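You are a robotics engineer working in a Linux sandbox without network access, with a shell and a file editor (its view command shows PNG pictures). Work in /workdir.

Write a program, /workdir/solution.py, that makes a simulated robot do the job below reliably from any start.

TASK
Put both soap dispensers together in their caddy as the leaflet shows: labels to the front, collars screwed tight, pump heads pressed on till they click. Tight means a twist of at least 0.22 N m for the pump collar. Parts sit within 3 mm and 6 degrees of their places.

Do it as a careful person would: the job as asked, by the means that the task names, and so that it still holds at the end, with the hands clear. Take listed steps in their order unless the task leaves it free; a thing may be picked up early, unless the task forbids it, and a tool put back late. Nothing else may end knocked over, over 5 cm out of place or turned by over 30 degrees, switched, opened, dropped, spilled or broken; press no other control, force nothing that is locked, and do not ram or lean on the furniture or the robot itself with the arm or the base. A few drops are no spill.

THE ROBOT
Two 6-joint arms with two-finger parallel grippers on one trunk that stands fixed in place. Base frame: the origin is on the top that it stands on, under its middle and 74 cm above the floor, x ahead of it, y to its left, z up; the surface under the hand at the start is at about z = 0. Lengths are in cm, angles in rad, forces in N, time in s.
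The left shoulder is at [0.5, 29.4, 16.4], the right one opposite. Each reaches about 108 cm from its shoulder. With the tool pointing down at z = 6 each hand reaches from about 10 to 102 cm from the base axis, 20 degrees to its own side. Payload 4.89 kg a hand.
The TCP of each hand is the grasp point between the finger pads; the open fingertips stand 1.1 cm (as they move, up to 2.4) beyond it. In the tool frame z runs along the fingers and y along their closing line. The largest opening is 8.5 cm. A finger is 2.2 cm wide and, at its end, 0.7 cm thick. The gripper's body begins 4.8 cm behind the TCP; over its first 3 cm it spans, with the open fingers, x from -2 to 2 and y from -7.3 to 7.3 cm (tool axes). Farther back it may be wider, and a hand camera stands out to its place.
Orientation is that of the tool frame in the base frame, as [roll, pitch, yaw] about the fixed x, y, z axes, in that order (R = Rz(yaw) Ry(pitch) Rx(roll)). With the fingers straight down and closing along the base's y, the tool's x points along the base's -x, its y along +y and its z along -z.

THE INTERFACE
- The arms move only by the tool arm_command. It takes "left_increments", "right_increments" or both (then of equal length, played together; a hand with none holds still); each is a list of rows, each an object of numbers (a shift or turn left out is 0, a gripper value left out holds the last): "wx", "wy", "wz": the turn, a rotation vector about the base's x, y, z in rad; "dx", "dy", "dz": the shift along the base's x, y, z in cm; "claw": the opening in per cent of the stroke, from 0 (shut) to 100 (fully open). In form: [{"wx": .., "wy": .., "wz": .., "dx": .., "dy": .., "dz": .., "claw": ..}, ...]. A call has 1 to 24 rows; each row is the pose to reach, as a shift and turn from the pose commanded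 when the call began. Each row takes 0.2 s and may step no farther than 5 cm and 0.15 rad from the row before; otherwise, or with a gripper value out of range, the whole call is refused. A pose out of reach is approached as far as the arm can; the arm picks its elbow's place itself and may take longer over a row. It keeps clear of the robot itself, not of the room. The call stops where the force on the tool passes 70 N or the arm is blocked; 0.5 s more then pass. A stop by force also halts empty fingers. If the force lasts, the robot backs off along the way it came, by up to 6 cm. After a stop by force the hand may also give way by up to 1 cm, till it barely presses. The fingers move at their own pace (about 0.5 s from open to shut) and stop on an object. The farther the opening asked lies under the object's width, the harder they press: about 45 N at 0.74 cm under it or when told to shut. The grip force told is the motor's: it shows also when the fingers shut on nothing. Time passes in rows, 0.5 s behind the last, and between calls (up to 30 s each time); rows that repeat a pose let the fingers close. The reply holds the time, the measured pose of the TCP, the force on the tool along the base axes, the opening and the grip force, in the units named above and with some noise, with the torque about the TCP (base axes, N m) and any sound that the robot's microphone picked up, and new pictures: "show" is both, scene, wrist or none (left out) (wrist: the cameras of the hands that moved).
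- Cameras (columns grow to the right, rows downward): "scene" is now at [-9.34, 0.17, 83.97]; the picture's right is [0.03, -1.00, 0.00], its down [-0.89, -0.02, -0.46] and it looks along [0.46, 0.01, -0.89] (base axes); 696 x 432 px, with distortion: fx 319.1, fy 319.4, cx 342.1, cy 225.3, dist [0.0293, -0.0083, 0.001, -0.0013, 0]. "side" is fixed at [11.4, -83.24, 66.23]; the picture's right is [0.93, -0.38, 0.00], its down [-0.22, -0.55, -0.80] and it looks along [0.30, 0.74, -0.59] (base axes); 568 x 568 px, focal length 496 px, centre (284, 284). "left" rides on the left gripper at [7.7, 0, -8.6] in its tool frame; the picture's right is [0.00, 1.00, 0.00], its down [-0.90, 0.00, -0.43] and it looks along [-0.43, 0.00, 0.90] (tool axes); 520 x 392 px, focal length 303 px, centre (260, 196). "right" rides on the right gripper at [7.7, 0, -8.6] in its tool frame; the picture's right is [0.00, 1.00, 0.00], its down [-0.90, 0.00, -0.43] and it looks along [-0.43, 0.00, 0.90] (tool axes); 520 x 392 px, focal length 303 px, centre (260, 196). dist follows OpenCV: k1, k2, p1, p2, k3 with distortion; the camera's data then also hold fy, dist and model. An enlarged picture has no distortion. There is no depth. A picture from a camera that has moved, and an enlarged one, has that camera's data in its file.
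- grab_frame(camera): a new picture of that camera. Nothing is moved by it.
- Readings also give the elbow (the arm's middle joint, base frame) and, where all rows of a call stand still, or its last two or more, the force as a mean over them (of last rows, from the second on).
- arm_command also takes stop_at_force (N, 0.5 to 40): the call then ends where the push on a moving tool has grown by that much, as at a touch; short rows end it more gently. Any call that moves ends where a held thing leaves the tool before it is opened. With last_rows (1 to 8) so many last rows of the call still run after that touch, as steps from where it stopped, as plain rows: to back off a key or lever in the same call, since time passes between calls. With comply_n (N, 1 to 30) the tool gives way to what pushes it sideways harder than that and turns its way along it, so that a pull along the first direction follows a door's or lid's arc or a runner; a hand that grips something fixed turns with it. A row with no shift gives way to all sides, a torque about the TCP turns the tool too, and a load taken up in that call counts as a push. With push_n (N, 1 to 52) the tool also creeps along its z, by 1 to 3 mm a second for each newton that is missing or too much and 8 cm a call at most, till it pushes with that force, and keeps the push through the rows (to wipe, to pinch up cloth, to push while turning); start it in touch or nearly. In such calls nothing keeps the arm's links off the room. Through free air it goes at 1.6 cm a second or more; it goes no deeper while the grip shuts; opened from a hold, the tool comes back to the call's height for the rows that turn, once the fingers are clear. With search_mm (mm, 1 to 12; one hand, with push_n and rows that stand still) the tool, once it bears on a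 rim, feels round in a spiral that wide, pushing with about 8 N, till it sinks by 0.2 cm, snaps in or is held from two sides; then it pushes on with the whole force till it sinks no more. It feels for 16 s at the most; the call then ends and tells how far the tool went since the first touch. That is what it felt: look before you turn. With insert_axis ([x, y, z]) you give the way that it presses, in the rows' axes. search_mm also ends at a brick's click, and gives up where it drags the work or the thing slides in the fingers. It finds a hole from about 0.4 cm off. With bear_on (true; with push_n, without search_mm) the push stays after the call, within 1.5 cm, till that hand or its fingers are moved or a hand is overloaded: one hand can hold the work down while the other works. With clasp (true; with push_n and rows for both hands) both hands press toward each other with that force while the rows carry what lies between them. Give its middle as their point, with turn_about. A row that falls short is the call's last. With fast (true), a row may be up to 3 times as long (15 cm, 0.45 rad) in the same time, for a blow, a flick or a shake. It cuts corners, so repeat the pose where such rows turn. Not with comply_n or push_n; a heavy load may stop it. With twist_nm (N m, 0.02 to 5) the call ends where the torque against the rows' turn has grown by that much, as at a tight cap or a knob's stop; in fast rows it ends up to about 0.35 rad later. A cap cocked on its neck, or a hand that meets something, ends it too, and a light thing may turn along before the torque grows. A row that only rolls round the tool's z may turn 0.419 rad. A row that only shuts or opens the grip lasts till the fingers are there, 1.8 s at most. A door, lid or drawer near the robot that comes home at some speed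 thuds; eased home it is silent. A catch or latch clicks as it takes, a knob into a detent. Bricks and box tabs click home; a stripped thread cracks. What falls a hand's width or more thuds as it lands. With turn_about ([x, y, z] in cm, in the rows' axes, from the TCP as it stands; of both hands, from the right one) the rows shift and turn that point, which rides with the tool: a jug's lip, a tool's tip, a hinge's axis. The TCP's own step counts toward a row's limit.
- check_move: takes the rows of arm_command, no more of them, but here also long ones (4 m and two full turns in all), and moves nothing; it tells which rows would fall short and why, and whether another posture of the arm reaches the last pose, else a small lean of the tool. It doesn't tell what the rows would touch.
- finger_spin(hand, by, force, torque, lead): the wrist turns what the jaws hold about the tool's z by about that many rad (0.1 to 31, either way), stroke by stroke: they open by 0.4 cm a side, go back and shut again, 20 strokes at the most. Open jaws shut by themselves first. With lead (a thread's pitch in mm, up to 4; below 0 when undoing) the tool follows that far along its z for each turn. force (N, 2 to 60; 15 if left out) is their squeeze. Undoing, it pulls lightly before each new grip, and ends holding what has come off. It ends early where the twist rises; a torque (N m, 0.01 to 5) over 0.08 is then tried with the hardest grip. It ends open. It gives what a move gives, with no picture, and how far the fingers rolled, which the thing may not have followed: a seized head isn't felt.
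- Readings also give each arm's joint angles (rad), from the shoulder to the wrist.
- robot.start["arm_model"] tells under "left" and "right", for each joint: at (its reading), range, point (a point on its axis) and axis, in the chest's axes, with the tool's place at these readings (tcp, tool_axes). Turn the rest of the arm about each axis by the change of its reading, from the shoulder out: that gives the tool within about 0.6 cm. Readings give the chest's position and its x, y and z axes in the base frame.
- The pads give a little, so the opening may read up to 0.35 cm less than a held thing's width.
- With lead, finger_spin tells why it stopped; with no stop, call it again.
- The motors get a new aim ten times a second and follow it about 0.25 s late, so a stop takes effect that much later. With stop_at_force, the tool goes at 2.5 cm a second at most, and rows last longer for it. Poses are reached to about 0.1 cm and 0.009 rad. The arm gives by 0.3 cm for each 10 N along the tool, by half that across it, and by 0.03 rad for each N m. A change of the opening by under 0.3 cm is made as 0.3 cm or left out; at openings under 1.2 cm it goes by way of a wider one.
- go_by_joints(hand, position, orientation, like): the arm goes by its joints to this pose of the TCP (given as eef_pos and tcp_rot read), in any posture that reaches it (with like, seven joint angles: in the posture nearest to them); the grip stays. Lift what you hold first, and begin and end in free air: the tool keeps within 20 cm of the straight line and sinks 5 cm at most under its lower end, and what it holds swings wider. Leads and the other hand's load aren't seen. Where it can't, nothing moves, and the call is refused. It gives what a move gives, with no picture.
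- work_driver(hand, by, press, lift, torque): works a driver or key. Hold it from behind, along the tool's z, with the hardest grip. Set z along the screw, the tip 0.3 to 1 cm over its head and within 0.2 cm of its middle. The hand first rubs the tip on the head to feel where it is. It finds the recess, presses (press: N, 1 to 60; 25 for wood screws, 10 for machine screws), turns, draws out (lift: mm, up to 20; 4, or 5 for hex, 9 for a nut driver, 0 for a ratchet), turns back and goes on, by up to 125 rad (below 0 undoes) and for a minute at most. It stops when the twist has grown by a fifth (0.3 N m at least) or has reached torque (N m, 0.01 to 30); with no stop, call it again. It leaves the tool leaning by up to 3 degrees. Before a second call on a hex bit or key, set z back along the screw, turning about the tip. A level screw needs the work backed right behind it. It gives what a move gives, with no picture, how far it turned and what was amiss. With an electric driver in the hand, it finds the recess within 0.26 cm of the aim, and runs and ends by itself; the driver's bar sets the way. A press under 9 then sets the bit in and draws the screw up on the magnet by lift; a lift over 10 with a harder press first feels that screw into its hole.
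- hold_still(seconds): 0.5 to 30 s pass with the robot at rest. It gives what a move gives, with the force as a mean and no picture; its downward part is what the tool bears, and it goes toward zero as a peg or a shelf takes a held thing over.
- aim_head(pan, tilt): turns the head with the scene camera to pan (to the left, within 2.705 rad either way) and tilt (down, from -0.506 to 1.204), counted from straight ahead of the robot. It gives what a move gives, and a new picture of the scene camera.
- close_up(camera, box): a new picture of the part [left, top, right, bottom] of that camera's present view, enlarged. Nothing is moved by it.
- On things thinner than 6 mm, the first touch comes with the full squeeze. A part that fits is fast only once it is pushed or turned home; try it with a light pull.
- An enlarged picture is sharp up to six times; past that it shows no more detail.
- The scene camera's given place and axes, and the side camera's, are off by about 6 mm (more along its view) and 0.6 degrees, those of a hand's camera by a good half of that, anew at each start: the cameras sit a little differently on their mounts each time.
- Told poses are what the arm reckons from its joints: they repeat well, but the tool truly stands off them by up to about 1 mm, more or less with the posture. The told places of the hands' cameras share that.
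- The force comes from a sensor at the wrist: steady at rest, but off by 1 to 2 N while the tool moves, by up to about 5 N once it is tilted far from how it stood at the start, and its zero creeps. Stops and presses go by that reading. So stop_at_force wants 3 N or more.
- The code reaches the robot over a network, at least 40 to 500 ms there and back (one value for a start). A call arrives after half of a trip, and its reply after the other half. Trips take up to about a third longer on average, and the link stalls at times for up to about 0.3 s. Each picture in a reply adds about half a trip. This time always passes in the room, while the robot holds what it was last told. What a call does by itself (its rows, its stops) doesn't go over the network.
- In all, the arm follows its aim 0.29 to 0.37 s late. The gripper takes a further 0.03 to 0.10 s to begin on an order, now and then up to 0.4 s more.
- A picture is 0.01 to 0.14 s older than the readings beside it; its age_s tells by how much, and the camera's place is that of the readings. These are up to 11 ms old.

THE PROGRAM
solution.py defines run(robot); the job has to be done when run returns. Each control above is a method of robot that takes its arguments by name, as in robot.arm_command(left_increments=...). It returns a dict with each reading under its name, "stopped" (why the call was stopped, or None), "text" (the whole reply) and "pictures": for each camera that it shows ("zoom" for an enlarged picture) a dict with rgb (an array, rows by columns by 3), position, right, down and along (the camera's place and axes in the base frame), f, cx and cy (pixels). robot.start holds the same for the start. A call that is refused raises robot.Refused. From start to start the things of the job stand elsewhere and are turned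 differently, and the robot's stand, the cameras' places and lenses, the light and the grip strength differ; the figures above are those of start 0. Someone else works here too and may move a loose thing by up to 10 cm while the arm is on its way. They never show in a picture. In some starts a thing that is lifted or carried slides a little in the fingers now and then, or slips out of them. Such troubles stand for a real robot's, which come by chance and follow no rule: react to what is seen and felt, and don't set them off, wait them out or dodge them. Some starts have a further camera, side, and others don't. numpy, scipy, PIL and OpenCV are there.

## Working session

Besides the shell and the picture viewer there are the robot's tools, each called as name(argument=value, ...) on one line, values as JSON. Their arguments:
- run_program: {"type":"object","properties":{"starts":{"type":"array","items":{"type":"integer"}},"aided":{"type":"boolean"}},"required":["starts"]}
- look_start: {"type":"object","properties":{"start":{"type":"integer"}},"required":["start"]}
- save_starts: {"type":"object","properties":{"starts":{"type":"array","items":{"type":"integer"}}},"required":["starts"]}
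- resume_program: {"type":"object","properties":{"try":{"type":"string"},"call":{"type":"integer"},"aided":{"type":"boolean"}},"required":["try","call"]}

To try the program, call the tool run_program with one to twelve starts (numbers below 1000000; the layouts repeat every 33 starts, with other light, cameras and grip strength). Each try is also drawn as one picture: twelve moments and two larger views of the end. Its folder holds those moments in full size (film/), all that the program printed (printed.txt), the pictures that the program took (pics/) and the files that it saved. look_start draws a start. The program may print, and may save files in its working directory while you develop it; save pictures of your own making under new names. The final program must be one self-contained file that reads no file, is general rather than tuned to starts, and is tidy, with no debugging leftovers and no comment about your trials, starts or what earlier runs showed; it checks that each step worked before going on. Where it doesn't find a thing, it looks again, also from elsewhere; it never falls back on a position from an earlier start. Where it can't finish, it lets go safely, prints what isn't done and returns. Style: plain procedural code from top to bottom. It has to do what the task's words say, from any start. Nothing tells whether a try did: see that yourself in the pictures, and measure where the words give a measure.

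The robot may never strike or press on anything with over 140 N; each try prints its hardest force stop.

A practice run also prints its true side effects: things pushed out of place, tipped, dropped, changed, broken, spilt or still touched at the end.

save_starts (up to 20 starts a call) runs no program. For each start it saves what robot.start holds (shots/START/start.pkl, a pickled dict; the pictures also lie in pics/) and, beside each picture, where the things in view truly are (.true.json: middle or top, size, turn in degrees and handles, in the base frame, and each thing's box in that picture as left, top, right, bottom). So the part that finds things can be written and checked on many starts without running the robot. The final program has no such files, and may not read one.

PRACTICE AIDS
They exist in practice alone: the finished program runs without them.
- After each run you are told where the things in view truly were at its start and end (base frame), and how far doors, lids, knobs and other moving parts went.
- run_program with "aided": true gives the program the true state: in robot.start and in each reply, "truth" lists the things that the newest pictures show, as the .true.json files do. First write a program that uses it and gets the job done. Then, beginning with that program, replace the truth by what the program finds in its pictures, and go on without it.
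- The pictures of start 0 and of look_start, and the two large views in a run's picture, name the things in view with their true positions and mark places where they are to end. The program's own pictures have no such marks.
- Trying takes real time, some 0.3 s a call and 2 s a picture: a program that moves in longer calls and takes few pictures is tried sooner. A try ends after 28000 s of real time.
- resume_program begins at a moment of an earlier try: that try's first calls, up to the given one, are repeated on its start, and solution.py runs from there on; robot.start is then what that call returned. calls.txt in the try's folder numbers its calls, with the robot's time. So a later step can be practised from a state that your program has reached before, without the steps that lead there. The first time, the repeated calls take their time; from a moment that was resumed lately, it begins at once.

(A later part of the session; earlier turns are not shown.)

View /workdir/v/a.png

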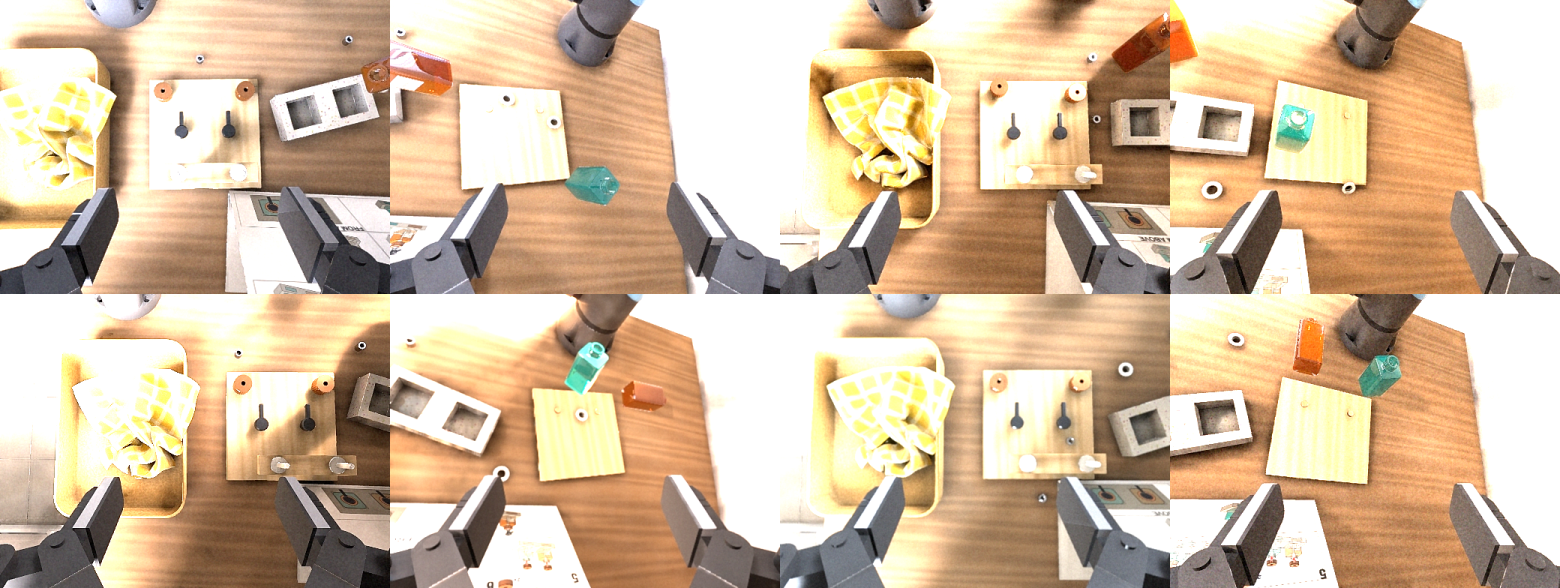

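run_program(starts=[363,342,364,367,368,371,372,374,377,379,385,391], aided=true)

```text
start 363: the program ran to its end; ended at 850 s after 404 calls; force stops 0; side effects: none; picture: runs/034_start363/film.png
truly, at the start (base frame, cm): soap caddy middle [31.6, -1.8, 1.8], turned -76.0 degrees; hand soap bottle middle [26.4, 8.6, 5.3], turned 103.0 degrees; neck seal middle [30.4, 34.0, 1.4], turned -135.0 degrees; pump insert middle [43.5, -20.5, 8.1], turned -90.0 degrees; stem sleeve middle [17.2, 4.9, 0.6], turned -58.0 degrees; dish soap bottle middle [43.7, 41.1, 6.1], turned -130.0 degrees; neck seal middle [26.9, 24.2, 1.4], turned 69.0 degrees; pump insert middle [43.5, -29.5, 8.1], turned -90.0 degrees; stem sleeve middle [20.8, -25.7, 0.6], turned 8.0 degrees; pump collar middle [28.0, -17.0, 2.0], turned -90.0 degrees; pump head middle [34.7, -20.5, 2.1], turned -90.0 degrees; pump collar middle [28.0, -33.0, 2.0], turned -90.0 degrees; pump head middle [34.7, -29.5, 2.1], turned -90.0 degrees; leaflet middle [58.3, 0.0, 13.3], turned -93.0 degrees; napkin middle [37.3, -53.3, 2.7], its own corners [[41.1, -53.1, 0.6], [45.0, -59.4, 2.5], [28.7, -66.2, 0.7], [29.4, -41.4, 4.4]], 36% lying open; linen basket middle [37.0, -55.5, 3.3], turned -90.0 degrees
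truly, at the end (base frame, cm): soap caddy middle [31.7, -1.8, 1.8], turned -78.0 degrees; hand soap bottle middle [30.7, 2.7, 6.5], turned -80.0 degrees; neck seal middle [32.6, -6.3, 11.9], turned -175.0 degrees; pump insert middle [30.7, 2.7, 9.0], turned -92.0 degrees; stem sleeve middle [32.6, -6.3, 13.4], turned -47.0 degrees; dish soap bottle middle [32.6, -6.3, 6.5], turned -80.0 degrees; neck seal middle [30.7, 2.7, 11.9], turned 37.0 degrees; pump insert middle [32.6, -6.3, 9.0], turned -67.0 degrees; stem sleeve middle [30.7, 2.7, 13.4], turned 60.0 degrees; pump collar middle [30.7, 2.7, 11.8], turned -90.0 degrees; pump head middle [29.3, 2.4, 15.7], turned -78.0 degrees; pump collar middle [32.6, -6.3, 11.8], turned -93.0 degrees; pump head middle [31.3, -6.6, 15.6], turned -79.0 degrees; napkin middle [37.3, -53.3, 2.7], its own corners [[41.1, -53.1, 0.6], [45.0, -59.4, 2.5], [28.7, -66.2, 0.7], [29.4, -41.4, 4.4]], 36% lying open; linen basket middle [37.0, -55.5, 3.3], turned -90.0 degrees
250 s: the fingers missed the seal
261 s: the seal is not where it was seen

start 342: the program ran to its end; ended at 717 s after 367 calls; force stops 0; side effects: none; picture: runs/034_start342/film.png
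truly, at the start (base frame, cm): soap caddy middle [33.9, 7.2, 1.8], turned -92.0 degrees; hand soap bottle middle [41.1, 39.2, 6.7], turned 3.0 degrees; neck seal middle [10.8, 25.2, 0.4], turned 116.0 degrees; pump insert middle [43.5, -10.5, 8.1], turned -90.0 degrees; stem sleeve middle [15.9, -6.5, 0.6], turned 48.0 degrees; dish soap bottle middle [19.3, 21.8, 5.7], turned -94.0 degrees; neck seal middle [39.8, 26.4, 1.4], turned -141.0 degrees; pump insert middle [43.5, -19.5, 8.1], turned -90.0 degrees; stem sleeve middle [26.0, 6.8, 0.6], turned 18.0 degrees; pump collar middle [28.0, -7.0, 2.0], turned -90.0 degrees; pump head middle [34.6, -10.5, 2.1], turned -90.0 degrees; pump collar middle [28.0, -23.0, 2.0], turned -90.0 degrees; pump head middle [34.6, -19.5, 2.1], turned -90.0 degrees; leaflet middle [59.8, 10.1, 13.3], turned -90.0 degrees; pump board middle [36.0, -15.0, 5.7], turned -90.0 degrees; napkin middle [37.2, -43.3, 2.7], its own corners [[41.1, -43.1, 0.6], [45.0, -49.4, 2.5], [28.7, -56.2, 0.7], [29.4, -31.4, 4.4]], 36% lying open
truly, at the end (base frame, cm): soap caddy middle [33.9, 7.2, 1.8], turned -92.0 degrees; hand soap bottle middle [34.1, 11.7, 6.5], turned -94.0 degrees; neck seal middle [34.2, 11.7, 11.9], turned 83.0 degrees; pump insert middle [34.2, 11.7, 9.0], turned -65.0 degrees; stem sleeve middle [33.8, 2.6, 13.4], turned 29.0 degrees; dish soap bottle middle [33.7, 2.6, 6.5], turned -95.0 degrees; neck seal middle [33.7, 2.6, 11.9], turned 171.0 degrees; pump insert middle [33.8, 2.6, 9.0], turned -64.0 degrees; stem sleeve middle [34.2, 11.8, 13.4], turned 31.0 degrees; pump collar middle [33.7, 2.6, 11.8], turned -109.0 degrees; pump head middle [32.9, 11.8, 15.7], turned -93.0 degrees; pump collar middle [34.1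, 11.7, 11.8], turned -76.0 degrees; pump head middle [32.4, 2.6, 15.6], turned -94.0 degrees; napkin middle [37.2, -43.3, 2.7], its own corners [[41.1, -43.1, 0.6], [45.0, -49.4, 2.5], [28.7, -56.2, 0.7], [29.4, -31.4, 4.4]], 36% lying open; linen basket middle [37.0, -45.5, 3.3], turned -90.0 degrees; bottle board middle [35.0, 34.0, 0.7], turned -90.0 degrees

start 364: the program ran to its end; ended at 794 s after 398 calls; force stops 0; side effects: none; picture: runs/034_start364/film.png
truly, at the start (base frame, cm): soap caddy middle [34.0, 10.0, 1.8], turned -90.0 degrees; hand soap bottle middle [19.6, 5.2, 5.7], turned -55.0 degrees; neck seal middle [43.2, 38.1, 0.9], turned 110.0 degrees; pump insert middle [43.5, -10.5, 8.1], turned -90.0 degrees; stem sleeve middle [20.1, -2.7, 0.6], turned 57.0 degrees; dish soap bottle middle [34.3, 25.9, 6.7], turned -7.0 degrees; neck seal middle [44.6, 14.6, 0.4], turned 87.0 degrees; pump insert middle [43.5, -19.5, 8.1], turned -90.0 degrees; stem sleeve middle [33.0, -2.4, 0.6], turned -60.0 degrees; pump collar middle [28.0, -7.0, 2.0], turned -90.0 degrees; pump head middle [34.6, -10.5, 2.1], turned -90.0 degrees; pump collar middle [26.8, -22.2, 2.0], turned -109.0 degrees; pump head middle [34.6, -19.5, 2.1], turned -90.0 degrees; leaflet middle [59.8, 8.0, 13.3], turned -93.0 degrees; pump board middle [36.0, -15.0, 5.7], turned -90.0 degrees; bottle board middle [32.4, 32.3, 0.7], turned -91.0 degrees
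truly, at the end (base frame, cm): soap caddy middle [34.0, 10.0, 1.8], turned -90.0 degrees; hand soap bottle middle [34.0, 14.6, 6.5], turned -91.0 degrees; neck seal middle [34.1, 5.4, 11.9], turned 88.0 degrees; pump insert middle [34.1, 5.4, 9.0], turned -89.0 degrees; stem sleeve middle [34.1, 5.4, 13.4], turned 44.0 degrees; dish soap bottle middle [34.1, 5.4, 6.5], turned -91.0 degrees; neck seal middle [34.0, 14.7, 11.9], turned 89.0 degrees; pump insert middle [34.1, 14.6, 9.0], turned -59.0 degrees; stem sleeve middle [34.1, 14.6, 13.4], turned -86.0 degrees; pump collar middle [34.0, 14.6, 11.8], turned -65.0 degrees; pump head middle [32.8, 5.4, 15.7], turned -91.0 degrees; pump collar middle [34.1, 5.4, 11.8], turned -93.0 degrees; pump head middle [32.7, 14.6, 15.7], turned -91.0 degrees; napkin middle [37.2, -43.3, 2.7], its own corners [[41.1, -43.1, 0.6], [45.0, -49.4, 2.5], [28.7, -56.2, 0.7], [29.4, -31.4, 4.4]], 36% lying open; linen basket middle [37.0, -45.5, 3.3], turned -90.0 degrees; bottle board middle [32.4, 32.3, 0.7], turned -91.0 degrees
309 s: the seal does not go onto its seat

start 367: the program ran to its end; ended at 848 s after 391 calls; force stops 0; side effects: none; picture: runs/034_start367/film.png
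truly, at the start (base frame, cm): soap caddy middle [34.5, -2.6, 1.8], turned -90.0 degrees; hand soap bottle middle [21.7, 28.4, 5.7], turned 177.0 degrees; neck seal middle [25.0, 15.0, 0.9], turned 147.0 degrees; pump insert middle [43.5, -20.5, 8.1], turned -90.0 degrees; stem sleeve middle [37.2, -15.0, 1.6], turned -20.0 degrees; dish soap bottle middle [38.5, 31.8, 6.7], turned -51.0 degrees; neck seal middle [39.2, 23.8, 1.4], turned -169.0 degrees; pump insert middle [43.5, -29.5, 8.1], turned -90.0 degrees; stem sleeve middle [45.3, -3.2, 0.6], turned 5.0 degrees; pump collar middle [26.9, -16.1, 2.0], turned 42.0 degrees; pump head middle [34.6, -20.5, 2.1], turned -90.0 degrees; pump collar middle [28.0, -33.0, 2.0], turned -90.0 degrees; pump head middle [34.6, -29.5, 2.1], turned -90.0 degrees; leaflet middle [59.4, -1.1, 13.3], turned -85.0 degrees; pump board middle [36.0, -25.0, 5.7], turned -90.0 degrees; bottle board middle [35.3, 22.9, 0.7], turned -87.0 degrees
truly, at the end (base frame, cm): soap caddy middle [34.5, -2.6, 1.8], turned -92.0 degrees; hand soap bottle middle [34.7, 2.0, 6.5], turned -94.0 degrees; neck seal middle [34.4, -7.2, 11.9], turned 170.0 degrees; pump insert middle [34.4, -7.2, 9.0], turned -79.0 degrees; stem sleeve middle [34.4, -7.3, 13.4], turned -4.0 degrees; dish soap bottle middle [34.4, -7.2, 6.5], turned -94.0 degrees; neck seal middle [34.7, 2.0, 11.9], turned 156.0 degrees; pump insert middle [34.7, 2.0, 9.0], turned -51.0 degrees; stem sleeve middle [34.7, 2.0, 13.4], turned 3.0 degrees; pump collar middle [34.7, 2.0, 11.8], turned 41.0 degrees; pump head middle [33.3, 2.1, 15.6], turned -93.0 degrees; pump collar middle [34.4, -7.2, 11.8], turned -85.0 degrees; pump head middle [33.1, -7.2, 15.6], turned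 -93.0 degrees; napkin middle [37.2, -53.3, 2.7], its own corners [[41.1, -53.1, 0.6], [45.0, -59.4, 2.5], [28.7, -66.2, 0.7], [29.4, -41.4, 4.4]], 36% lying open; linen basket middle [37.0, -55.5, 3.3], turned -90.0 degrees

start 368: the program ran to its end; ended at 930 s after 422 calls; force stops 0; side effects: none; picture: runs/034_start368/film.png
truly, at the start (base frame, cm): soap caddy middle [32.9, 13.5, 1.8], turned -108.0 degrees; hand soap bottle middle [21.8, 58.2, 2.7], turned 91.0 degrees; neck seal middle [29.0, 40.5, 1.4], turned 88.0 degrees; pump insert middle [43.5, -5.5, 8.1], turned -90.0 degrees; stem sleeve middle [21.0, -18.5, 0.6], turned -82.0 degrees; dish soap bottle middle [19.6, 40.0, 6.1], turned 143.0 degrees; neck seal middle [42.8, 24.6, 0.4], turned -3.0 degrees; pump insert middle [43.5, -14.5, 8.1], turned -90.0 degrees; stem sleeve middle [19.4, 6.7, 0.6], turned 151.0 degrees; pump collar middle [28.0, -2.0, 2.0], turned -90.0 degrees; pump head middle [34.6, -5.5, 2.1], turned -90.0 degrees; pump collar middle [28.0, -18.0, 2.0], turned -90.0 degrees; pump head middle [34.6, -14.5, 2.1], turned -90.0 degrees; pump board middle [36.0, -10.0, 5.7], turned -90.0 degrees; leaflet middle [57.8, 14.2, 13.3], turned -92.0 degrees; napkin middle [37.2, -38.3, 2.7], its own corners [[41.1, -38.1, 0.6], [45.0, -44.4, 2.5], [28.7, -51.2, 0.7], [29.4, -26.4, 4.4]], 36% lying open
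truly, at the end (base frame, cm): soap caddy middle [32.9, 13.5, 1.8], turned -108.0 degrees; hand soap bottle middle [34.3, 17.9, 6.5], turned -109.0 degrees; neck seal middle [34.3, 17.9, 11.9], turned 70.0 degrees; pump insert middle [31.5, 9.2, 9.0], turned -82.0 degrees; stem sleeve middle [31.5, 9.2, 13.4], turned -61.0 degrees; dish soap bottle middle [31.6, 9.1, 6.5], turned -110.0 degrees; neck seal middle [31.5, 9.1, 11.9], turned -38.0 degrees; pump insert middle [34.3, 17.9, 9.0], turned -66.0 degrees; stem sleeve middle [34.3, 17.9, 13.4], turned 150.0 degrees; pump collar middle [34.3, 17.9, 11.8], turned -93.0 degrees; pump head middle [33.0, 18.3, 15.6], turned -108.0 degrees; pump collar middle [31.6, 9.1, 11.8], turned -81.0 degrees; pump head middle [30.3, 9.6, 15.7], turned -108.0 degrees; napkin middle [37.2, -38.3, 2.7], its own corners [[41.1, -38.1, 0.6], [45.0, -44.4, 2.5], [28.7, -51.2, 0.7], [29.4, -26.4, 4.4]], 36% lying open; linen basket middle [37.0, -40.5, 3.3], turned -90.0 degrees

start 371: the program ran to its end; ended at 842 s after 406 calls; force stops 0; side effects: none; picture: runs/034_start371/film.png
truly, at the start (base frame, cm): soap caddy middle [35.6, 9.3, 1.8], turned -72.0 degrees; hand soap bottle middle [15.2, 27.6, 2.7], turned -91.0 degrees; neck seal middle [16.9, 13.9, 0.4], turned -179.0 degrees; pump insert middle [43.5, -10.5, 8.1], turned -90.0 degrees; stem sleeve middle [50.7, -14.3, 0.6], turned -161.0 degrees; dish soap bottle middle [20.6, 43.0, 5.7], turned -73.0 degrees; neck seal middle [24.8, 3.1, 0.4], turned 137.0 degrees; pump insert middle [43.5, -19.5, 8.1], turned -90.0 degrees; stem sleeve middle [39.5, -9.0, 1.6], turned 179.0 degrees; pump collar middle [28.0, -7.0, 2.0], turned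 -90.0 degrees; pump head middle [34.7, -10.5, 2.1], turned -90.0 degrees; pump collar middle [28.0, -23.0, 2.0], turned -90.0 degrees; pump head middle [34.7, -19.5, 2.1], turned -90.0 degrees; leaflet middle [57.0, 10.0, 13.3], turned -90.0 degrees; napkin middle [37.3, -43.3, 2.7], its own corners [[41.1, -43.1, 0.6], [45.0, -49.4, 2.5], [28.7, -56.2, 0.7], [29.4, -31.4, 4.4]], 36% lying open; bottle board middle [33.6, 32.4, 0.7], turned -93.0 degrees
truly, at the end (base frame, cm): soap caddy middle [35.5, 9.3, 1.8], turned -74.0 degrees; hand soap bottle middle [34.2, 13.7, 6.5], turned -76.0 degrees; neck seal middle [34.2, 13.7, 11.9], turned -166.0 degrees; pump insert middle [36.8, 4.8, 9.0], turned -93.0 degrees; stem sleeve middle [34.2, 13.7, 13.4], turned -128.0 degrees; dish soap bottle middle [36.8, 4.9, 6.5], turned -76.0 degrees; neck seal middle [36.8, 4.9, 11.9], turned 153.0 degrees; pump insert middle [34.2, 13.7, 9.0], turned -80.0 degrees; stem sleeve middle [36.8, 4.8, 13.4], turned -166.0 degrees; pump collar middle [34.2, 13.7, 11.8], turned 145.0 degrees; pump head middle [32.9, 13.3, 15.7], turned -75.0 degrees; pump collar middle [36.8, 4.9, 11.8], turned -85.0 degrees; pump head middle [35.5, 4.5, 15.6], turned -75.0 degrees; napkin middle [37.3, -43.3, 2.7], its own corners [[41.1, -43.1, 0.6], [45.0, -49.4, 2.5], [28.7, -56.2, 0.7], [29.4, -31.4, 4.4]], 36% lying open; linen basket middle [37.0, -45.5, 3.3], turned -90.0 degrees; bottle board middle [33.6, 32.4, 0.7], turned -93.0 degrees

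start 372: the program ran to its end; ended at 872 s after 443 calls; force stops 0; side effects: none; picture: runs/034_start372/film.png
truly, at the start (base frame, cm): soap caddy middle [33.4, 0.4, 1.8], turned -83.0 degrees; hand soap bottle middle [22.7, 41.9, 2.7], turned 16.0 degrees; neck seal middle [20.7, 20.2, 0.4], turned -2.0 degrees; pump insert middle [43.5, -20.5, 8.1], turned -90.0 degrees; stem sleeve middle [22.2, -15.8, 0.6], turned -17.0 degrees; dish soap bottle middle [34.8, 20.1, 6.7], turned 9.0 degrees; neck seal middle [54.0, 26.4, 0.4], turned 83.0 degrees; pump insert middle [43.5, -29.5, 8.1], turned -90.0 degrees; stem sleeve middle [21.9, -5.1, 0.6], turned 57.0 degrees; pump collar middle [29.5, -15.8, 2.0], turned -14.0 degrees; pump head middle [34.6, -20.5, 2.1], turned -90.0 degrees; pump collar middle [28.0, -33.0, 2.0], turned -90.0 degrees; pump head middle [34.6, -29.5, 2.1], turned -90.0 degrees; leaflet middle [59.4, 0.5, 13.3], turned -87.0 degrees; pump board middle [36.0, -25.0, 5.7], turned -90.0 degrees; napkin middle [37.2, -53.3, 2.7], its own corners [[41.1, -53.1, 0.6], [45.0, -59.4, 2.5], [28.7, -66.2, 0.7], [29.4, -41.4, 4.4]], 36% lying open
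truly, at the end (base frame, cm): soap caddy middle [33.4, 0.4, 1.8], turned -84.0 degrees; hand soap bottle middle [32.9, 5.0, 6.5], turned -86.0 degrees; neck seal middle [34.0, -4.1, 11.9], turned -26.0 degrees; pump insert middle [33.0, 5.0, 9.0], turned -62.0 degrees; stem sleeve middle [33.0, 5.0, 13.4], turned -7.0 degrees; dish soap bottle middle [34.0, -4.1, 6.5], turned -86.0 degrees; neck seal middle [32.9, 5.0, 11.9], turned 34.0 degrees; pump insert middle [33.9, -4.1, 9.0], turned -57.0 degrees; stem sleeve middle [33.9, -4.1, 13.4], turned 70.0 degrees; pump collar middle [32.9, 5.0, 11.8], turned -15.0 degrees; pump head middle [32.6, -4.3, 15.7], turned -85.0 degrees; pump collar middle [34.0, -4.1, 11.8], turned -83.0 degrees; pump head middle [31.6, 4.9, 15.7], turned -85.0 degrees; napkin middle [37.2, -53.3, 2.7], its own corners [[41.1, -53.1, 0.6], [45.0, -59.4, 2.5], [28.7, -66.2, 0.7], [29.4, -41.4, 4.4]], 36% lying open; linen basket middle [37.0, -55.5, 3.3], turned -90.0 degrees

start 374: the program ran to its end; ended at 1083 s after 475 calls; force stops 0; side effects: none; picture: runs/034_start374/film.png
truly, at the start (base frame, cm): soap caddy middle [32.4, 18.2, 1.8], turned -88.0 degrees; hand soap bottle middle [32.4, 32.2, 6.4], turned 44.0 degrees; neck seal middle [21.4, 32.8, 0.4], turned -36.0 degrees; pump insert middle [42.4, -0.4, 8.1], turned -89.0 degrees; stem sleeve middle [24.4, 19.1, 0.6], turned -3.0 degrees; dish soap bottle middle [20.4, 45.0, 5.7], turned -12.0 degrees; neck seal middle [38.0, 62.3, 0.4], turned 167.0 degrees; pump insert middle [42.6, -9.4, 8.1], turned -89.0 degrees; stem sleeve middle [19.1, 17.0, 0.6], turned -111.0 degrees; pump collar middle [25.5, 0.9, 2.0], turned -3.0 degrees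; pump head middle [34.9, -0.7, 2.1], turned -22.0 degrees; pump collar middle [27.2, -13.2, 2.0], turned -89.0 degrees; pump head middle [33.8, -9.5, 2.1], turned -89.0 degrees; bottle board middle [35.0, 44.0, 0.7], turned -90.0 degrees; pump board middle [35.0, -5.0, 5.7], turned -89.0 degrees; leaflet middle [60.7, 20.1, 13.3], turned -100.0 degrees
truly, at the end (base frame, cm): soap caddy middle [32.4, 18.2, 1.8], turned -88.0 degrees; hand soap bottle middle [32.2, 22.8, 6.5], turned -90.0 degrees; pump insert middle [32.2, 22.8, 9.0], turned -77.0 degrees; stem sleeve middle [32.2, 22.8, 13.4], turned 5.0 degrees; dish soap bottle middle [32.6, 13.6, 6.5], turned -91.0 degrees; neck seal middle [32.6, 13.6, 11.9], turned 90.0 degrees; pump insert middle [32.6, 13.6, 9.0], turned -81.0 degrees; stem sleeve middle [32.6, 13.6, 13.4], turned -103.0 degrees; pump collar middle [32.6, 13.6, 11.8], turned -23.0 degrees; pump head middle [42.4, 1.5, 2.1], turned -10.0 degrees; pump collar middle [32.2, 22.8, 11.8], turned 108.0 degrees; pump head middle [30.9, 22.8, 15.7], turned -89.0 degrees; pump board middle [35.0, -5.0, 5.7], turned -89.0 degrees; leaflet middle [60.7, 20.1, 13.3], turned -100.0 degrees; napkin middle [37.2, -33.3, 2.7], its own corners [[41.1, -33.1, 0.6], [45.0, -39.4, 2.5], [28.7, -46.2, 0.7], [29.4, -21.4, 4.4]], 36% lying open; bottle board middle [35.0, 44.0, 0.7], turned -90.0 degrees
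798 s: the head is not where it was seen
866 s: the head is not where it was seen
940 s: the head is not where it was seen
1082 s: the head is not where it was seen

start 377: the program ran to its end; ended at 879 s after 380 calls; force stops 0; side effects: none; picture: runs/034_start377/film.png
truly, at the start (base frame, cm): soap caddy middle [35.3, -0.7, 1.8], turned -88.0 degrees; hand soap bottle middle [27.5, 37.3, 5.7], turned -90.0 degrees; neck seal middle [35.2, 18.6, 1.4], turned -40.0 degrees; pump insert middle [42.0, -20.5, 8.1], turned -89.0 degrees; stem sleeve middle [44.0, 6.7, 0.6], turned 98.0 degrees; dish soap bottle middle [18.6, 11.2, 5.7], turned 38.0 degrees; neck seal middle [36.2, 29.9, 1.4], turned -154.0 degrees; pump insert middle [42.1, -29.5, 8.1], turned -89.0 degrees; stem sleeve middle [40.5, -34.1, 1.6], turned 20.0 degrees; pump collar middle [26.5, -17.1, 2.0], turned -89.0 degrees; pump head middle [33.1, -19.6, 2.1], turned 39.0 degrees; pump collar middle [26.6, -33.1, 2.0], turned -89.0 degrees; pump head middle [33.3, -29.6, 2.1], turned -89.0 degrees; leaflet middle [57.5, -1.3, 13.3], turned -90.0 degrees; pump board middle [34.6, -25.0, 5.7], turned -89.0 degrees; bottle board middle [35.0, 24.0, 0.7], turned -90.0 degrees
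truly, at the end (base frame, cm): soap caddy middle [35.6, -0.7, 1.8], turned -91.0 degrees; hand soap bottle middle [35.7, 3.9, 6.5], turned -94.0 degrees; neck seal middle [35.7, 3.9, 11.9], turned -64.0 degrees; pump insert middle [35.5, -5.2, 9.0], turned -92.0 degrees; stem sleeve middle [35.6, -5.2, 13.4], turned 105.0 degrees; dish soap bottle middle [35.5, -5.3, 6.5], turned -91.0 degrees; neck seal middle [35.5, -5.2, 11.9], turned 150.0 degrees; pump insert middle [35.7, 3.9, 9.0], turned -52.0 degrees; stem sleeve middle [35.7, 3.8, 13.4], turned 76.0 degrees; pump collar middle [35.7, 3.9, 11.8], turned -96.0 degrees; pump head middle [34.2, -5.1, 15.7], turned -93.0 degrees; pump collar middle [35.5, -5.3, 11.8], turned -95.0 degrees; pump head middle [34.3, 3.9, 15.6], turned -93.0 degrees; napkin middle [37.3, -53.3, 2.7], its own corners [[41.1, -53.1, 0.6], [45.0, -59.4, 2.5], [28.7, -66.2, 0.7], [29.4, -41.4, 4.4]], 36% lying open; linen basket middle [37.0, -55.5, 3.3], turned -90.0 degrees

start 379: the program ran to its end; ended at 808 s after 426 calls; force stops 0; side effects: none; picture: runs/034_start379/film.png
truly, at the start (base frame, cm): soap caddy middle [35.7, 9.1, 1.8], turned -96.0 degrees; hand soap bottle middle [28.0, 52.7, 2.7], turned -178.0 degrees; neck seal middle [11.3, 23.2, 0.4], turned -174.0 degrees; pump insert middle [43.5, -10.5, 8.1], turned -90.0 degrees; stem sleeve middle [26.5, 20.5, 0.6], turned 33.0 degrees; dish soap bottle middle [48.8, 39.7, 5.7], turned 110.0 degrees; neck seal middle [40.8, 24.5, 1.4], turned 11.0 degrees; pump insert middle [43.5, -19.5, 8.1], turned -90.0 degrees; stem sleeve middle [55.2, -22.6, 0.6], turned 11.0 degrees; pump collar middle [26.7, -8.2, 2.0], turned -126.0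 degrees; pump head middle [36.2, -10.5, 2.1], turned 93.0 degrees; pump collar middle [28.0, -23.0, 2.0], turned -90.0 degrees; pump head middle [34.7, -19.5, 2.1], turned -90.0 degrees; leaflet middle [60.9, 8.6, 13.3], turned -83.0 degrees; pump board middle [36.0, -15.0, 5.7], turned -90.0 degrees; napkin middle [37.2, -43.3, 2.7], its own corners [[41.1, -43.1, 0.6], [45.0, -49.4, 2.5], [28.7, -56.2, 0.7], [29.4, -31.4, 4.4]], 36% lying open
truly, at the end (base frame, cm): soap caddy middle [36.2, 9.0, 1.8], turned -106.0 degrees; hand soap bottle middle [37.4, 13.4, 6.5], turned -107.0 degrees; neck seal middle [35.0, 4.5, 11.9], turned 155.0 degrees; pump insert middle [34.9, 4.6, 9.0], turned -82.0 degrees; stem sleeve middle [35.0, 4.6, 13.4], turned 17.0 degrees; dish soap bottle middle [34.9, 4.6, 6.5], turned -108.0 degrees; neck seal middle [37.4, 13.4, 11.9], turned -7.0 degrees; pump insert middle [37.4, 13.4, 9.0], turned -59.0 degrees; stem sleeve middle [37.4, 13.4, 13.4], turned 38.0 degrees; pump collar middle [37.4, 13.4, 11.8], turned -88.0 degrees; pump head middle [33.6, 5.0, 15.6], turned -107.0 degrees; pump collar middle [34.9, 4.6, 11.8], turned -93.0 degrees; pump head middle [36.1, 13.8, 15.7], turned -107.0 degrees; napkin middle [37.2, -43.3, 2.7], its own corners [[41.1, -43.1, 0.6], [45.0, -49.4, 2.5], [28.7, -56.2, 0.7], [29.4, -31.4, 4.4]], 36% lying open; linen basket middle [37.0, -45.5, 3.3], turned -90.0 degrees; bottle board middle [33.6, 34.7, 0.7], turned -92.0 degrees

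start 385: the program ran to its end; ended at 743 s after 386 calls; force stops 0; side effects: none; picture: runs/034_start385/film.png
truly, at the start (base frame, cm): soap caddy middle [33.1, 9.0, 1.8], turned -85.0 degrees; hand soap bottle middle [20.9, 24.8, 5.7], turned 97.0 degrees; neck seal middle [28.0, 43.0, 1.4], turned -136.0 degrees; pump insert middle [43.5, -10.5, 8.1], turned -90.0 degrees; stem sleeve middle [22.9, -1.1, 0.6], turned 31.0 degrees; dish soap bottle middle [45.3, 47.9, 6.0], turned -72.0 degrees; neck seal middle [44.3, 16.8, 0.4], turned 143.0 degrees; pump insert middle [43.5, -19.5, 8.1], turned -90.0 degrees; stem sleeve middle [32.2, -29.3, 0.6], turned -39.0 degrees; pump collar middle [28.0, -7.0, 2.0], turned -90.0 degrees; pump head middle [36.8, -9.4, 2.1], turned -37.0 degrees; pump collar middle [28.0, -23.0, 2.0], turned -90.0 degrees; pump head middle [34.6, -19.5, 2.1], turned -90.0 degrees; leaflet middle [60.2, 9.6, 13.3], turned -89.0 degrees; bottle board middle [35.0, 34.0, 0.7], turned -90.0 degrees; pump board middle [36.0, -15.0, 5.7], turned -90.0 degrees
truly, at the end (base frame, cm): soap caddy middle [33.1, 9.0, 1.8], turned -85.0 degrees; hand soap bottle middle [32.7, 13.6, 6.5], turned -87.0 degrees; neck seal middle [33.5, 4.5, 11.9], turned -167.0 degrees; pump insert middle [33.5, 4.5, 9.0], turned -74.0 degrees; stem sleeve middle [32.8, 13.7, 13.4], turned 40.0 degrees; dish soap bottle middle [33.5, 4.4, 6.5], turned -86.0 degrees; neck seal middle [32.8, 13.6, 11.9], turned 128.0 degrees; pump insert middle [32.7, 13.6, 9.0], turned -60.0 degrees; stem sleeve middle [33.4, 4.5, 13.4], turned 13.0 degrees; pump collar middle [32.7, 13.6, 11.8], turned 73.0 degrees; pump head middle [32.1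, 4.4, 15.7], turned -87.0 degrees; pump collar middle [33.5, 4.4, 11.8], turned -68.0 degrees; pump head middle [31.4, 13.5, 15.7], turned -85.0 degrees; napkin middle [37.2, -43.3, 2.7], its own corners [[41.1, -43.1, 0.6], [45.0, -49.4, 2.5], [28.7, -56.2, 0.7], [29.4, -31.4, 4.4]], 36% lying open; linen basket middle [37.0, -45.5, 3.3], turned -90.0 degrees; bottle board middle [35.0, 34.0, 0.7], turned -90.0 degrees
309 s: the collar is not where it was seen

start 391: the program ran to its end; ended at 906 s after 455 calls; force stops 0; side effects: none; picture: runs/034_start391/film.png
truly, at the start (base frame, cm): soap caddy middle [28.3, -4.4, 1.8], turned -107.0 degrees; hand soap bottle middle [15.3, 1.2, 5.7], turned -160.0 degrees; neck seal middle [13.2, 8.3, 0.4], turned 162.0 degrees; pump insert middle [37.3, -25.3, 8.1], turned -94.0 degrees; stem sleeve middle [39.6, -14.3, 0.6], turned -103.0 degrees; dish soap bottle middle [49.9, 25.5, 2.7], turned -101.0 degrees; neck seal middle [23.2, 29.5, 1.0], turned -180.0 degrees; pump insert middle [36.8, -34.2, 8.1], turned -94.0 degrees; stem sleeve middle [11.1, -16.7, 0.6], turned 154.0 degrees; pump collar middle [22.1, -20.8, 2.0], turned -94.0 degrees; pump head middle [28.5, -24.7, 2.1], turned -94.0 degrees; pump collar middle [19.0, -37.5, 2.0], turned 16.0 degrees; pump head middle [27.9, -33.7, 2.1], turned -94.0 degrees; leaflet middle [52.0, -5.0, 13.3], turned -90.0 degrees; napkin middle [32.3, -58.3, 2.7], its own corners [[36.1, -58.1, 0.6], [40.0, -64.4, 2.5], [23.7, -71.2, 0.7], [24.4, -46.4, 4.4]], 36% lying open; bottle board middle [30.0, 19.0, 0.7], turned -90.0 degrees
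truly, at the end (base frame, cm): soap caddy middle [28.3, -4.4, 1.8], turned -107.0 degrees; hand soap bottle middle [29.7, 0.0, 6.5], turned -109.0 degrees; neck seal middle [29.7, 0.0, 11.9], turned 159.0 degrees; pump insert middle [29.7, 0.0, 9.0], turned -61.0 degrees; stem sleeve middle [26.9, -8.7, 13.4], turned -107.0 degrees; dish soap bottle middle [26.9, -8.7, 6.5], turned -109.0 degrees; neck seal middle [27.0, -8.7, 11.9], turned 97.0 degrees; pump insert middle [26.9, -8.7, 9.0], turned -46.0 degrees; stem sleeve middle [29.7, 0.1, 13.4], turned -168.0 degrees; pump collar middle [29.7, 0.0, 11.8], turned -90.0 degrees; pump head middle [28.4, 0.5, 15.7], turned -109.0 degrees; pump collar middle [26.9, -8.7, 11.8], turned 23.0 degrees; pump head middle [25.7, -8.3, 15.7], turned -108.0 degrees; napkin middle [32.3, -58.3, 2.7], its own corners [[36.1, -58.1, 0.6], [40.0, -64.4, 2.5], [23.7, -71.2, 0.7], [24.4, -46.4, 4.4]], 36% lying open; linen basket middle [32.0, -60.5, 3.3], turned -90.0 degrees; pump board middle [29.6, -29.3, 5.7], turned -94.0 degrees
362 s: the seal slipped out of the fingers
```

```bash
cd /workdir; awk '/===== install \[\(.head/{f++} f>=1' runs/034_start374/log.txt | grep -v "overview\|close_up\|grab_frame" | grep -v "^     \(caddy\|pump b\|bottle b\|leaflet\|basket\|amber\|green\|seal\|insert\|collar\|sleeve\)" | cut -c1-190 | head -70
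```

```text
===== install [('head', 'amber bottle')] call 321 cpu 83 real 1332
323 761s L travel<hover_over<grasp<fetch n9  p[35.15 -9.54 10.28] tilt0 yaw-25 gap4.03 g0 F[ 0.4  0.  -0.2]  
    plan 5 left cost-0.2 gap4.0 directTrue nearFalse p[35.14 -9.55  4.25] z[-0. -0. -1.] y[ 0.42  0.91 -0.  ]
    recognise head 0.53 at[35.06 -9.43  1.  ] tilt0.0 yaw-179 err[-0.06  0.03  0.  ] truetilt0 dyaw0
326 764s L travel<hover_over<grasp<fetch n2  p[35.02 -9.44 10.25] tilt0 yaw-23 gap4.03 g0 F[0.5 0.3 0.2]  
    plan 5 left cost-0.5 gap4.0 directTrue nearTrue p[35.06 -9.43  4.25] z[ 0. -0. -1.] y[0.4  0.92 0.  ]
327 767s L feel<grasp<fetch<install n14 {'stop_at_force': 8} p[35.08 -9.44  4.27] tilt0 yaw-23 gap4.03 g0 F[ 0.   0.8 -0.5]  
328 769s L set_gap<take_hold<grasp<fetch n1  p[35.08 -9.43  4.26] tilt0 yaw-23 gap2.59 g21 F[0.1 0.3 0. ]  
329 770s L glide<rise<lift<fetch n1  p[35.07 -9.41  5.25] tilt0 yaw-23 gap2.59 g21 F[ 0.4  0.7 -1. ]  
330 771s L glide<lift<fetch<install n2  p[35.11 -9.35  9.21] tilt0 yaw-23 gap2.59 g21 F[ 0.2  0.4 -0.5]  
332 775s L travel<reach_one<put_on<install n12  p[31.31 20.94 26.04] tilt0 yaw-24 gap2.59 g21 F[ 0.3  0.2 -0.4]  
    grip [-0.02  0.06  3.27] axis [ 0.   -0.01 -1.  ] head 0.50 at[31.33 20.99 22.77] tilt0.3 yaw-179 err[ 0.01  0.05 -0.02] truetilt0 dyaw0
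    caddy [0.04 0.01] caddy 0.42 at[32.28 18.27 -0.  ] tilt0.0 yaw-178 err[-0.12  0.07 -0.  ] truetilt0 dyaw0
    seat True [0.42, 0.48] caddy 0.49 at[32.28 18.27 -0.  ] tilt0.0 yaw-178 err[-0.12  0.07 -0.  ] truetilt0 dyaw0 insert 0.44 at[32.16 22.83  2.3 ] tilt0.0 yaw-178 err[-0.04  0.03 -0.  ] tr
336 779s L glide<put_on<install n2  p[32.12 22.83 21.58] tilt0 yaw-24 gap2.59 g21 F[-0.1  0.4 -0.1]  
337 780s L glide<put_on<install n1  p[32.14 22.73 19.72] tilt0 yaw-24 gap2.59 g21 F[-0.1  0.2  0. ]  
338 783s L feel<put_on<install n11 {'stop_at_force': 5} p[32.14 22.79 18.46] tilt0 yaw-24 gap2.59 g21 F[ 0.   0.1 -1.1] STOP stopped in row 11 (left hand): touch 
339 788s L feel<press_home<put_on<install n19 {'stop_at_force': 22} p[32.21 22.78 17.76] tilt0 yaw-24 gap2.59 g21 F[-2.  -0.7 14.3]  heard: snap
340 789s L press_home<put_on<install n1  p[32.2  22.8  17.76] tilt0 yaw-24 gap2.59 g21 F[ 0.1 -0.6  4.5]  
    grip [-0.05  0.06  3.27] axis [-0.   -0.01 -1.  ] head 0.50 at[32.25 22.82 14.49] tilt0.1 yaw-178 err[ 0.03 -0.02 -0.11] truetilt2 dyaw1
342 792s L set_gap<let_go<install n1  p[32.2  22.79 17.77] tilt0 yaw-24 gap3.85 g0 F[0.3 0.2 0. ]  
343 794s L glide<rise<install n3  p[32.12 22.84 23.58] tilt0 yaw-24 gap3.85 g0 F[-0.3  0.6 -0.4]  
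    home True [ 0.07 -0.04 -0.  ] head 0.42 at[32.23 22.79 14.55] tilt0.0 yaw-179 err[ 0.   -0.03 -0.05] truetilt2 dyaw-0
## 794 s: the head is fitted (amber bottle)
===== install [('head', 'green bottle')] call 344 cpu 85 real 1423
346 798s L travel<hover_over<grasp<fetch n13  p[35.5   0.53 10.27] tilt0 yaw42 gap3.85 g0 F[ 0.2  0.7 -0.4]  
    plan 5 left cost2.6 gap4.0 directTrue nearFalse p[35.44  0.59  4.25] z[-0. -0. -1.] y[-0.66  0.75 -0.  ]
    recognise head 0.01 at[35.23  0.48  1.  ] tilt0.0 yaw-120 err[-5.23 -1.27  0.  ] truetilt0 dyaw-18
## 798 s: the head is not where it was seen
     head 0.42 at[32.34 22.75 14.55] tilt0.0 yaw-179 err[ 0.12 -0.07 -0.05] truetilt2 dyaw-0
     head 0.25 at[42.68  2.95  1.  ] tilt0.0 yaw-101 err[ 0.03  0.15 -0.  ] truetilt0 dyaw-1
    cpu 115 corr {'left': array([-0.42,  0.05, -1.06, -0.38,  0.13,  0.18]), 'right': array([ 0.05, -0.22,  0.01,  0.17,  0.06, -0.16])}
374 866s L travel<hover_over<grasp<fetch n15  p[43.12  5.32  9.89] tilt15 yaw79 gap4.03 g0 F[0.4 0.6 0.3]  
    plan 4 left cost3.2 gap4.0 directTrue nearFalse p[42.85  3.8   4.08] z[-0.05 -0.25 -0.97] y[-0.98  0.19 -0.  ]
    recognise head 0.00 at[42.58  3.48  1.02] tilt2.0 yaw-100 err[-0.06  0.72  0.06] truetilt0 dyaw0
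## 866 s: the head is not where it was seen
376 869s L back_off n3  p[43.45  6.85 15.73] tilt15 yaw79 gap4.03 g0 F[ 0.1  0.5 -0.7]  
     head 0.42 at[32.34 22.74 14.55] tilt0.0 yaw-179 err[ 0.12 -0.08 -0.05] truetilt2 dyaw-0
     head 0.14 at[ 20.64 -38.14   0.85] tilt71.5 yaw91 err[-22.84 -38.3   -1.16] truetilt0 dyaw-169
    cpu 153 corr {'left': array([-0.42,  0.05, -1.06, -0.38,  0.13,  0.18]), 'right': array([ 0.05, -0.22,  0.01,  0.17,  0.06, -0.16])}
403 932s L park<travel<reach_one<inspect n5  p[40.02 45.93 42.01] tilt0 yaw0 gap8.50 g0 F[ 0.   0.2 -0.1]  
405 935s R travel<reach_one<inspect<grasp n9  p[ 25.87 -41.99  13.56] tilt43 yaw16 gap8.53 g0 F[-1.  -0.2  1.1]  
408 940s R travel<reach_one<inspect<grasp n12  p[ 22.85 -30.71  14.33] tilt35 yaw-11 gap8.53 g0 F[0.7 0.7 1.2]  
    recognise head 0.03 at[ 21.   -38.35   0.81] tilt70.9 yaw93 err[-22.5  -38.53  -1.2 ] truetilt0 dyaw-167
## 940 s: the head is not where it was seen
     head 0.42 at[32.36 22.75 14.55] tilt0.0 yaw-179 err[ 0.14 -0.07 -0.05] truetilt2 dyaw-0
    cpu 190 corr {'left': array([-0.42,  0.05, -1.06, -0.38,  0.13,  0.18]), 'right': array([ 0.05, -0.22,  0.01,  0.17,  0.06, -0.16])}
     head 0.42 at[32.33 22.75 14.55] tilt0.0 yaw-179 err[ 0.1  -0.07 -0.05] truetilt2 dyaw-0
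     head 0.18 at[42.58  2.88  1.  ] tilt0.0 yaw-100 err[-0.05  0.07  0.  ] truetilt0 dyaw0
    cpu 237 corr {'left': array([-0.42,  0.05, -1.06, -0.38,  0.13,  0.18]), 'right': array([ 0.05, -0.22,  0.01,  0.17,  0.06, -0.16])}
474 1082s L travel<hover_over<grasp<fetch n15  p[43.02  5.34  9.93] tilt15 yaw80 gap4.03 g0 F[0.4 0.6 0.1]  
    plan 4 left cost3.0 gap4.0 directTrue nearFalse p[42.72  3.73  4.08] z[-0.04 -0.26 -0.97] y[-0.99  0.17  0.  ]
    recognise head 0.00 at[42.39  2.75  1.  ] tilt0.0 yaw-99 err[-0.21 -0.05  0.  ] truetilt0 dyaw1
## 1082 s: the head is not where it was seen
GIVEN UP
cpu 244
```

```bash
cd /workdir && grep "tighten\|    caddy\|##" runs/034_start379/log.txt | cut -c1-330 | sed -n '8,50p'
```

```text
    caddy [0.02 0.  ] caddy 0.37 at[35.71  9.   -0.  ] tilt0.0 yaw173 err[ 0.01 -0.1  -0.  ] truetilt0 dyaw-1
## 312 s: the seal is fitted (green bottle)
    caddy [0.04 0.03] caddy 0.43 at[35.72  9.02 -0.  ] tilt0.0 yaw174 err[ 0.02 -0.08 -0.  ] truetilt0 dyaw-0
    caddy [0.05 0.01] caddy 0.51 at[35.77  9.03 -0.  ] tilt0.0 yaw174 err[ 0.07 -0.07 -0.  ] truetilt0 dyaw-0
## 334 s: the seal is fitted (amber bottle)
    caddy [-0.01 -0.02] caddy 0.49 at[35.71  9.   -0.  ] tilt0.0 yaw174 err[ 0.01 -0.1  -0.  ] truetilt0 dyaw-0
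    caddy [ 0.02 -0.01] caddy 0.47 at[35.73  8.99 -0.  ] tilt0.0 yaw174 err[ 0.03 -0.11 -0.  ] truetilt0 dyaw-0
## 363 s: the insert is fitted (green bottle)
    caddy [-0.01 -0.  ] caddy 0.42 at[35.7  9.  -0. ] tilt0.0 yaw174 err[ 0.  -0.1 -0. ] truetilt0 dyaw-0
    caddy [0.05 0.03] caddy 0.46 at[35.76  9.02 -0.  ] tilt0.0 yaw174 err[ 0.05 -0.08 -0.  ] truetilt0 dyaw-0
## 393 s: the insert is fitted (amber bottle)
    caddy [-0.    0.02] caddy 0.46 at[35.7   9.01 -0.  ] tilt0.0 yaw174 err[ 0.   -0.09 -0.  ] truetilt0 dyaw-0
    caddy [0.03 0.01] caddy 0.51 at[35.73  9.02 -0.  ] tilt0.0 yaw174 err[ 0.03 -0.08 -0.  ] truetilt0 dyaw-0
275 487s R tighten<install n0 {'by': 25, 'force': 20, 'torque': 0.3, 'lead': 3} p[35.23  4.43 13.42] tilt0 yaw-106 gap5.24 g0 F[ 0.3 -0.6  0.2]  fingers rolled: 17.453 | strokes: 7
276 488s R set_gap<tighten<install n1  p[35.23  4.43 13.41] tilt0 yaw-106 gap4.72 g0 F[ 0.8 -0.2  0.5]  
277 489s R glide<tighten<install n4  p[35.1   4.55 13.62] tilt0 yaw-76 gap4.72 g0 F[ 0.1 -0.9  0.9]  
278 491s R set_gap<tighten<install n1  p[35.13  4.54 13.65] tilt0 yaw-76 gap3.52 g44 F[ 0.2 -0.8  0.9]  
279 496s R tighten<install n20 {'twist_nm': 0.27} p[35.18  4.53 13.64] tilt0 yaw-90 gap3.52 g44 F[ 0.8 -1.1  0.5]  
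280 519s R tighten<install n0 {'by': 25, 'force': 20, 'torque': 0.3, 'lead': 3} p[35.14  4.54 13.54] tilt0 yaw-2 gap5.28 g0 F[ 0.5 -1.1  0.3] STOP the twist at the wrist rose to the torque asked for fingers rolled: 1.501 | strokes: 3
281 520s R set_gap<tighten<install n1  p[35.13  4.54 13.53] tilt0 yaw-2 gap4.68 g0 F[ 0.5 -1.3  0.4]  
282 522s R glide<tighten<install n4  p[35.19  4.61 13.6 ] tilt0 yaw28 gap4.72 g0 F[ 0.9 -0.9  0.3]  
283 524s R set_gap<tighten<install n1  p[35.18  4.61 13.62] tilt0 yaw27 gap3.52 g44 F[ 0.5 -0.9  0.9]  
284 526s R tighten<install n20 {'twist_nm': 0.27} p[35.17  4.65 13.62] tilt0 yaw24 gap3.52 g44 F[-0.2 -0.5  0.4] STOP stopped in row 8 (right hand): the torque grew by the amount asked 
## 528 s: the collar is fitted (green bottle)
    caddy [0.03 0.03] caddy 0.11 at[35.73  9.04 -0.  ] tilt0.0 yaw172 err[-0.47  0.04 -0.  ] truetilt0 dyaw7
    caddy [-0.02 -0.22] caddy 0.52 at[36.2   8.96  0.  ] tilt0.0 yaw165 err[ 0.   -0.04  0.  ] truetilt0 dyaw-0
    caddy [-0.01 -0.  ] caddy 0.50 at[36.19  8.95 -0.  ] tilt0.0 yaw165 err[-0.01 -0.05 -0.  ] truetilt0 dyaw-0
321 640s R tighten<install n0 {'by': 25, 'force': 20, 'torque': 0.3, 'lead': 3} p[37.44 13.47 13.91] tilt0 yaw-106 gap5.32 g0 F[ 0.4 -1.5 -0.1]  fingers rolled: 18.85 | strokes: 7
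322 641s R set_gap<tighten<install n1  p[37.44 13.47 13.91] tilt0 yaw-106 gap4.72 g0 F[ 0.1 -1.3 -0.1]  
323 642s R glide<tighten<install n4  p[37.38 13.41 13.59] tilt0 yaw-76 gap4.72 g0 F[ 0.6 -1.5  0.4]  
324 644s R set_gap<tighten<install n1  p[37.4  13.41 13.61] tilt0 yaw-76 gap3.56 g43 F[ 0.8 -1.3  0.7]  
325 649s R tighten<install n20 {'twist_nm': 0.27} p[37.42 13.42 13.6 ] tilt0 yaw-89 gap3.56 g43 F[ 0.2 -1.6  0.9]  
326 670s R tighten<install n0 {'by': 25, 'force': 20, 'torque': 0.3, 'lead': 3} p[37.45 13.44 13.63] tilt0 yaw81 gap5.24 g0 F[-0.3 -1.3  0.6] STOP the twist at the wrist rose to the torque asked for fingers rolled: 0.105 | strokes: 2
327 671s R set_gap<tighten<install n1  p[37.46 13.44 13.62] tilt0 yaw81 gap4.72 g0 F[-0.4 -0.9  0.4]  
328 672s R glide<tighten<install n4  p[37.3  13.42 13.61] tilt0 yaw51 gap4.72 g0 F[-0.3 -1.   0.5]  
329 674s R set_gap<tighten<install n1  p[37.38 13.35 13.63] tilt0 yaw51 gap3.52 g43 F[-0.6 -1.5  0.3]  
330 676s R tighten<install n20 {'twist_nm': 0.27} p[37.37 13.34 13.63] tilt0 yaw48 gap3.52 g44 F[ 0.2 -1.6  0.2] STOP stopped in row 7 (right hand): the torque grew by the amount asked 
## 678 s: the collar is fitted (amber bottle)
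    caddy [0.04 0.17] caddy 0.52 at[36.24  9.13  0.  ] tilt0.0 yaw165 err[0.04 0.13 0.  ] truetilt0 dyaw1
## 711 s: the sleeve is fitted (green bottle)
    caddy [-0.03  0.03] caddy 0.44 at[36.21  9.16  0.  ] tilt0.0 yaw164 err[0.01 0.16 0.  ] truetilt0 dyaw0
## 740 s: the sleeve is fitted (amber bottle)
    caddy [-0.08 -0.03] caddy 0.37 at[36.13  9.13  0.  ] tilt0.0 yaw164 err[-0.07  0.13  0.  ] truetilt0 dyaw0
```

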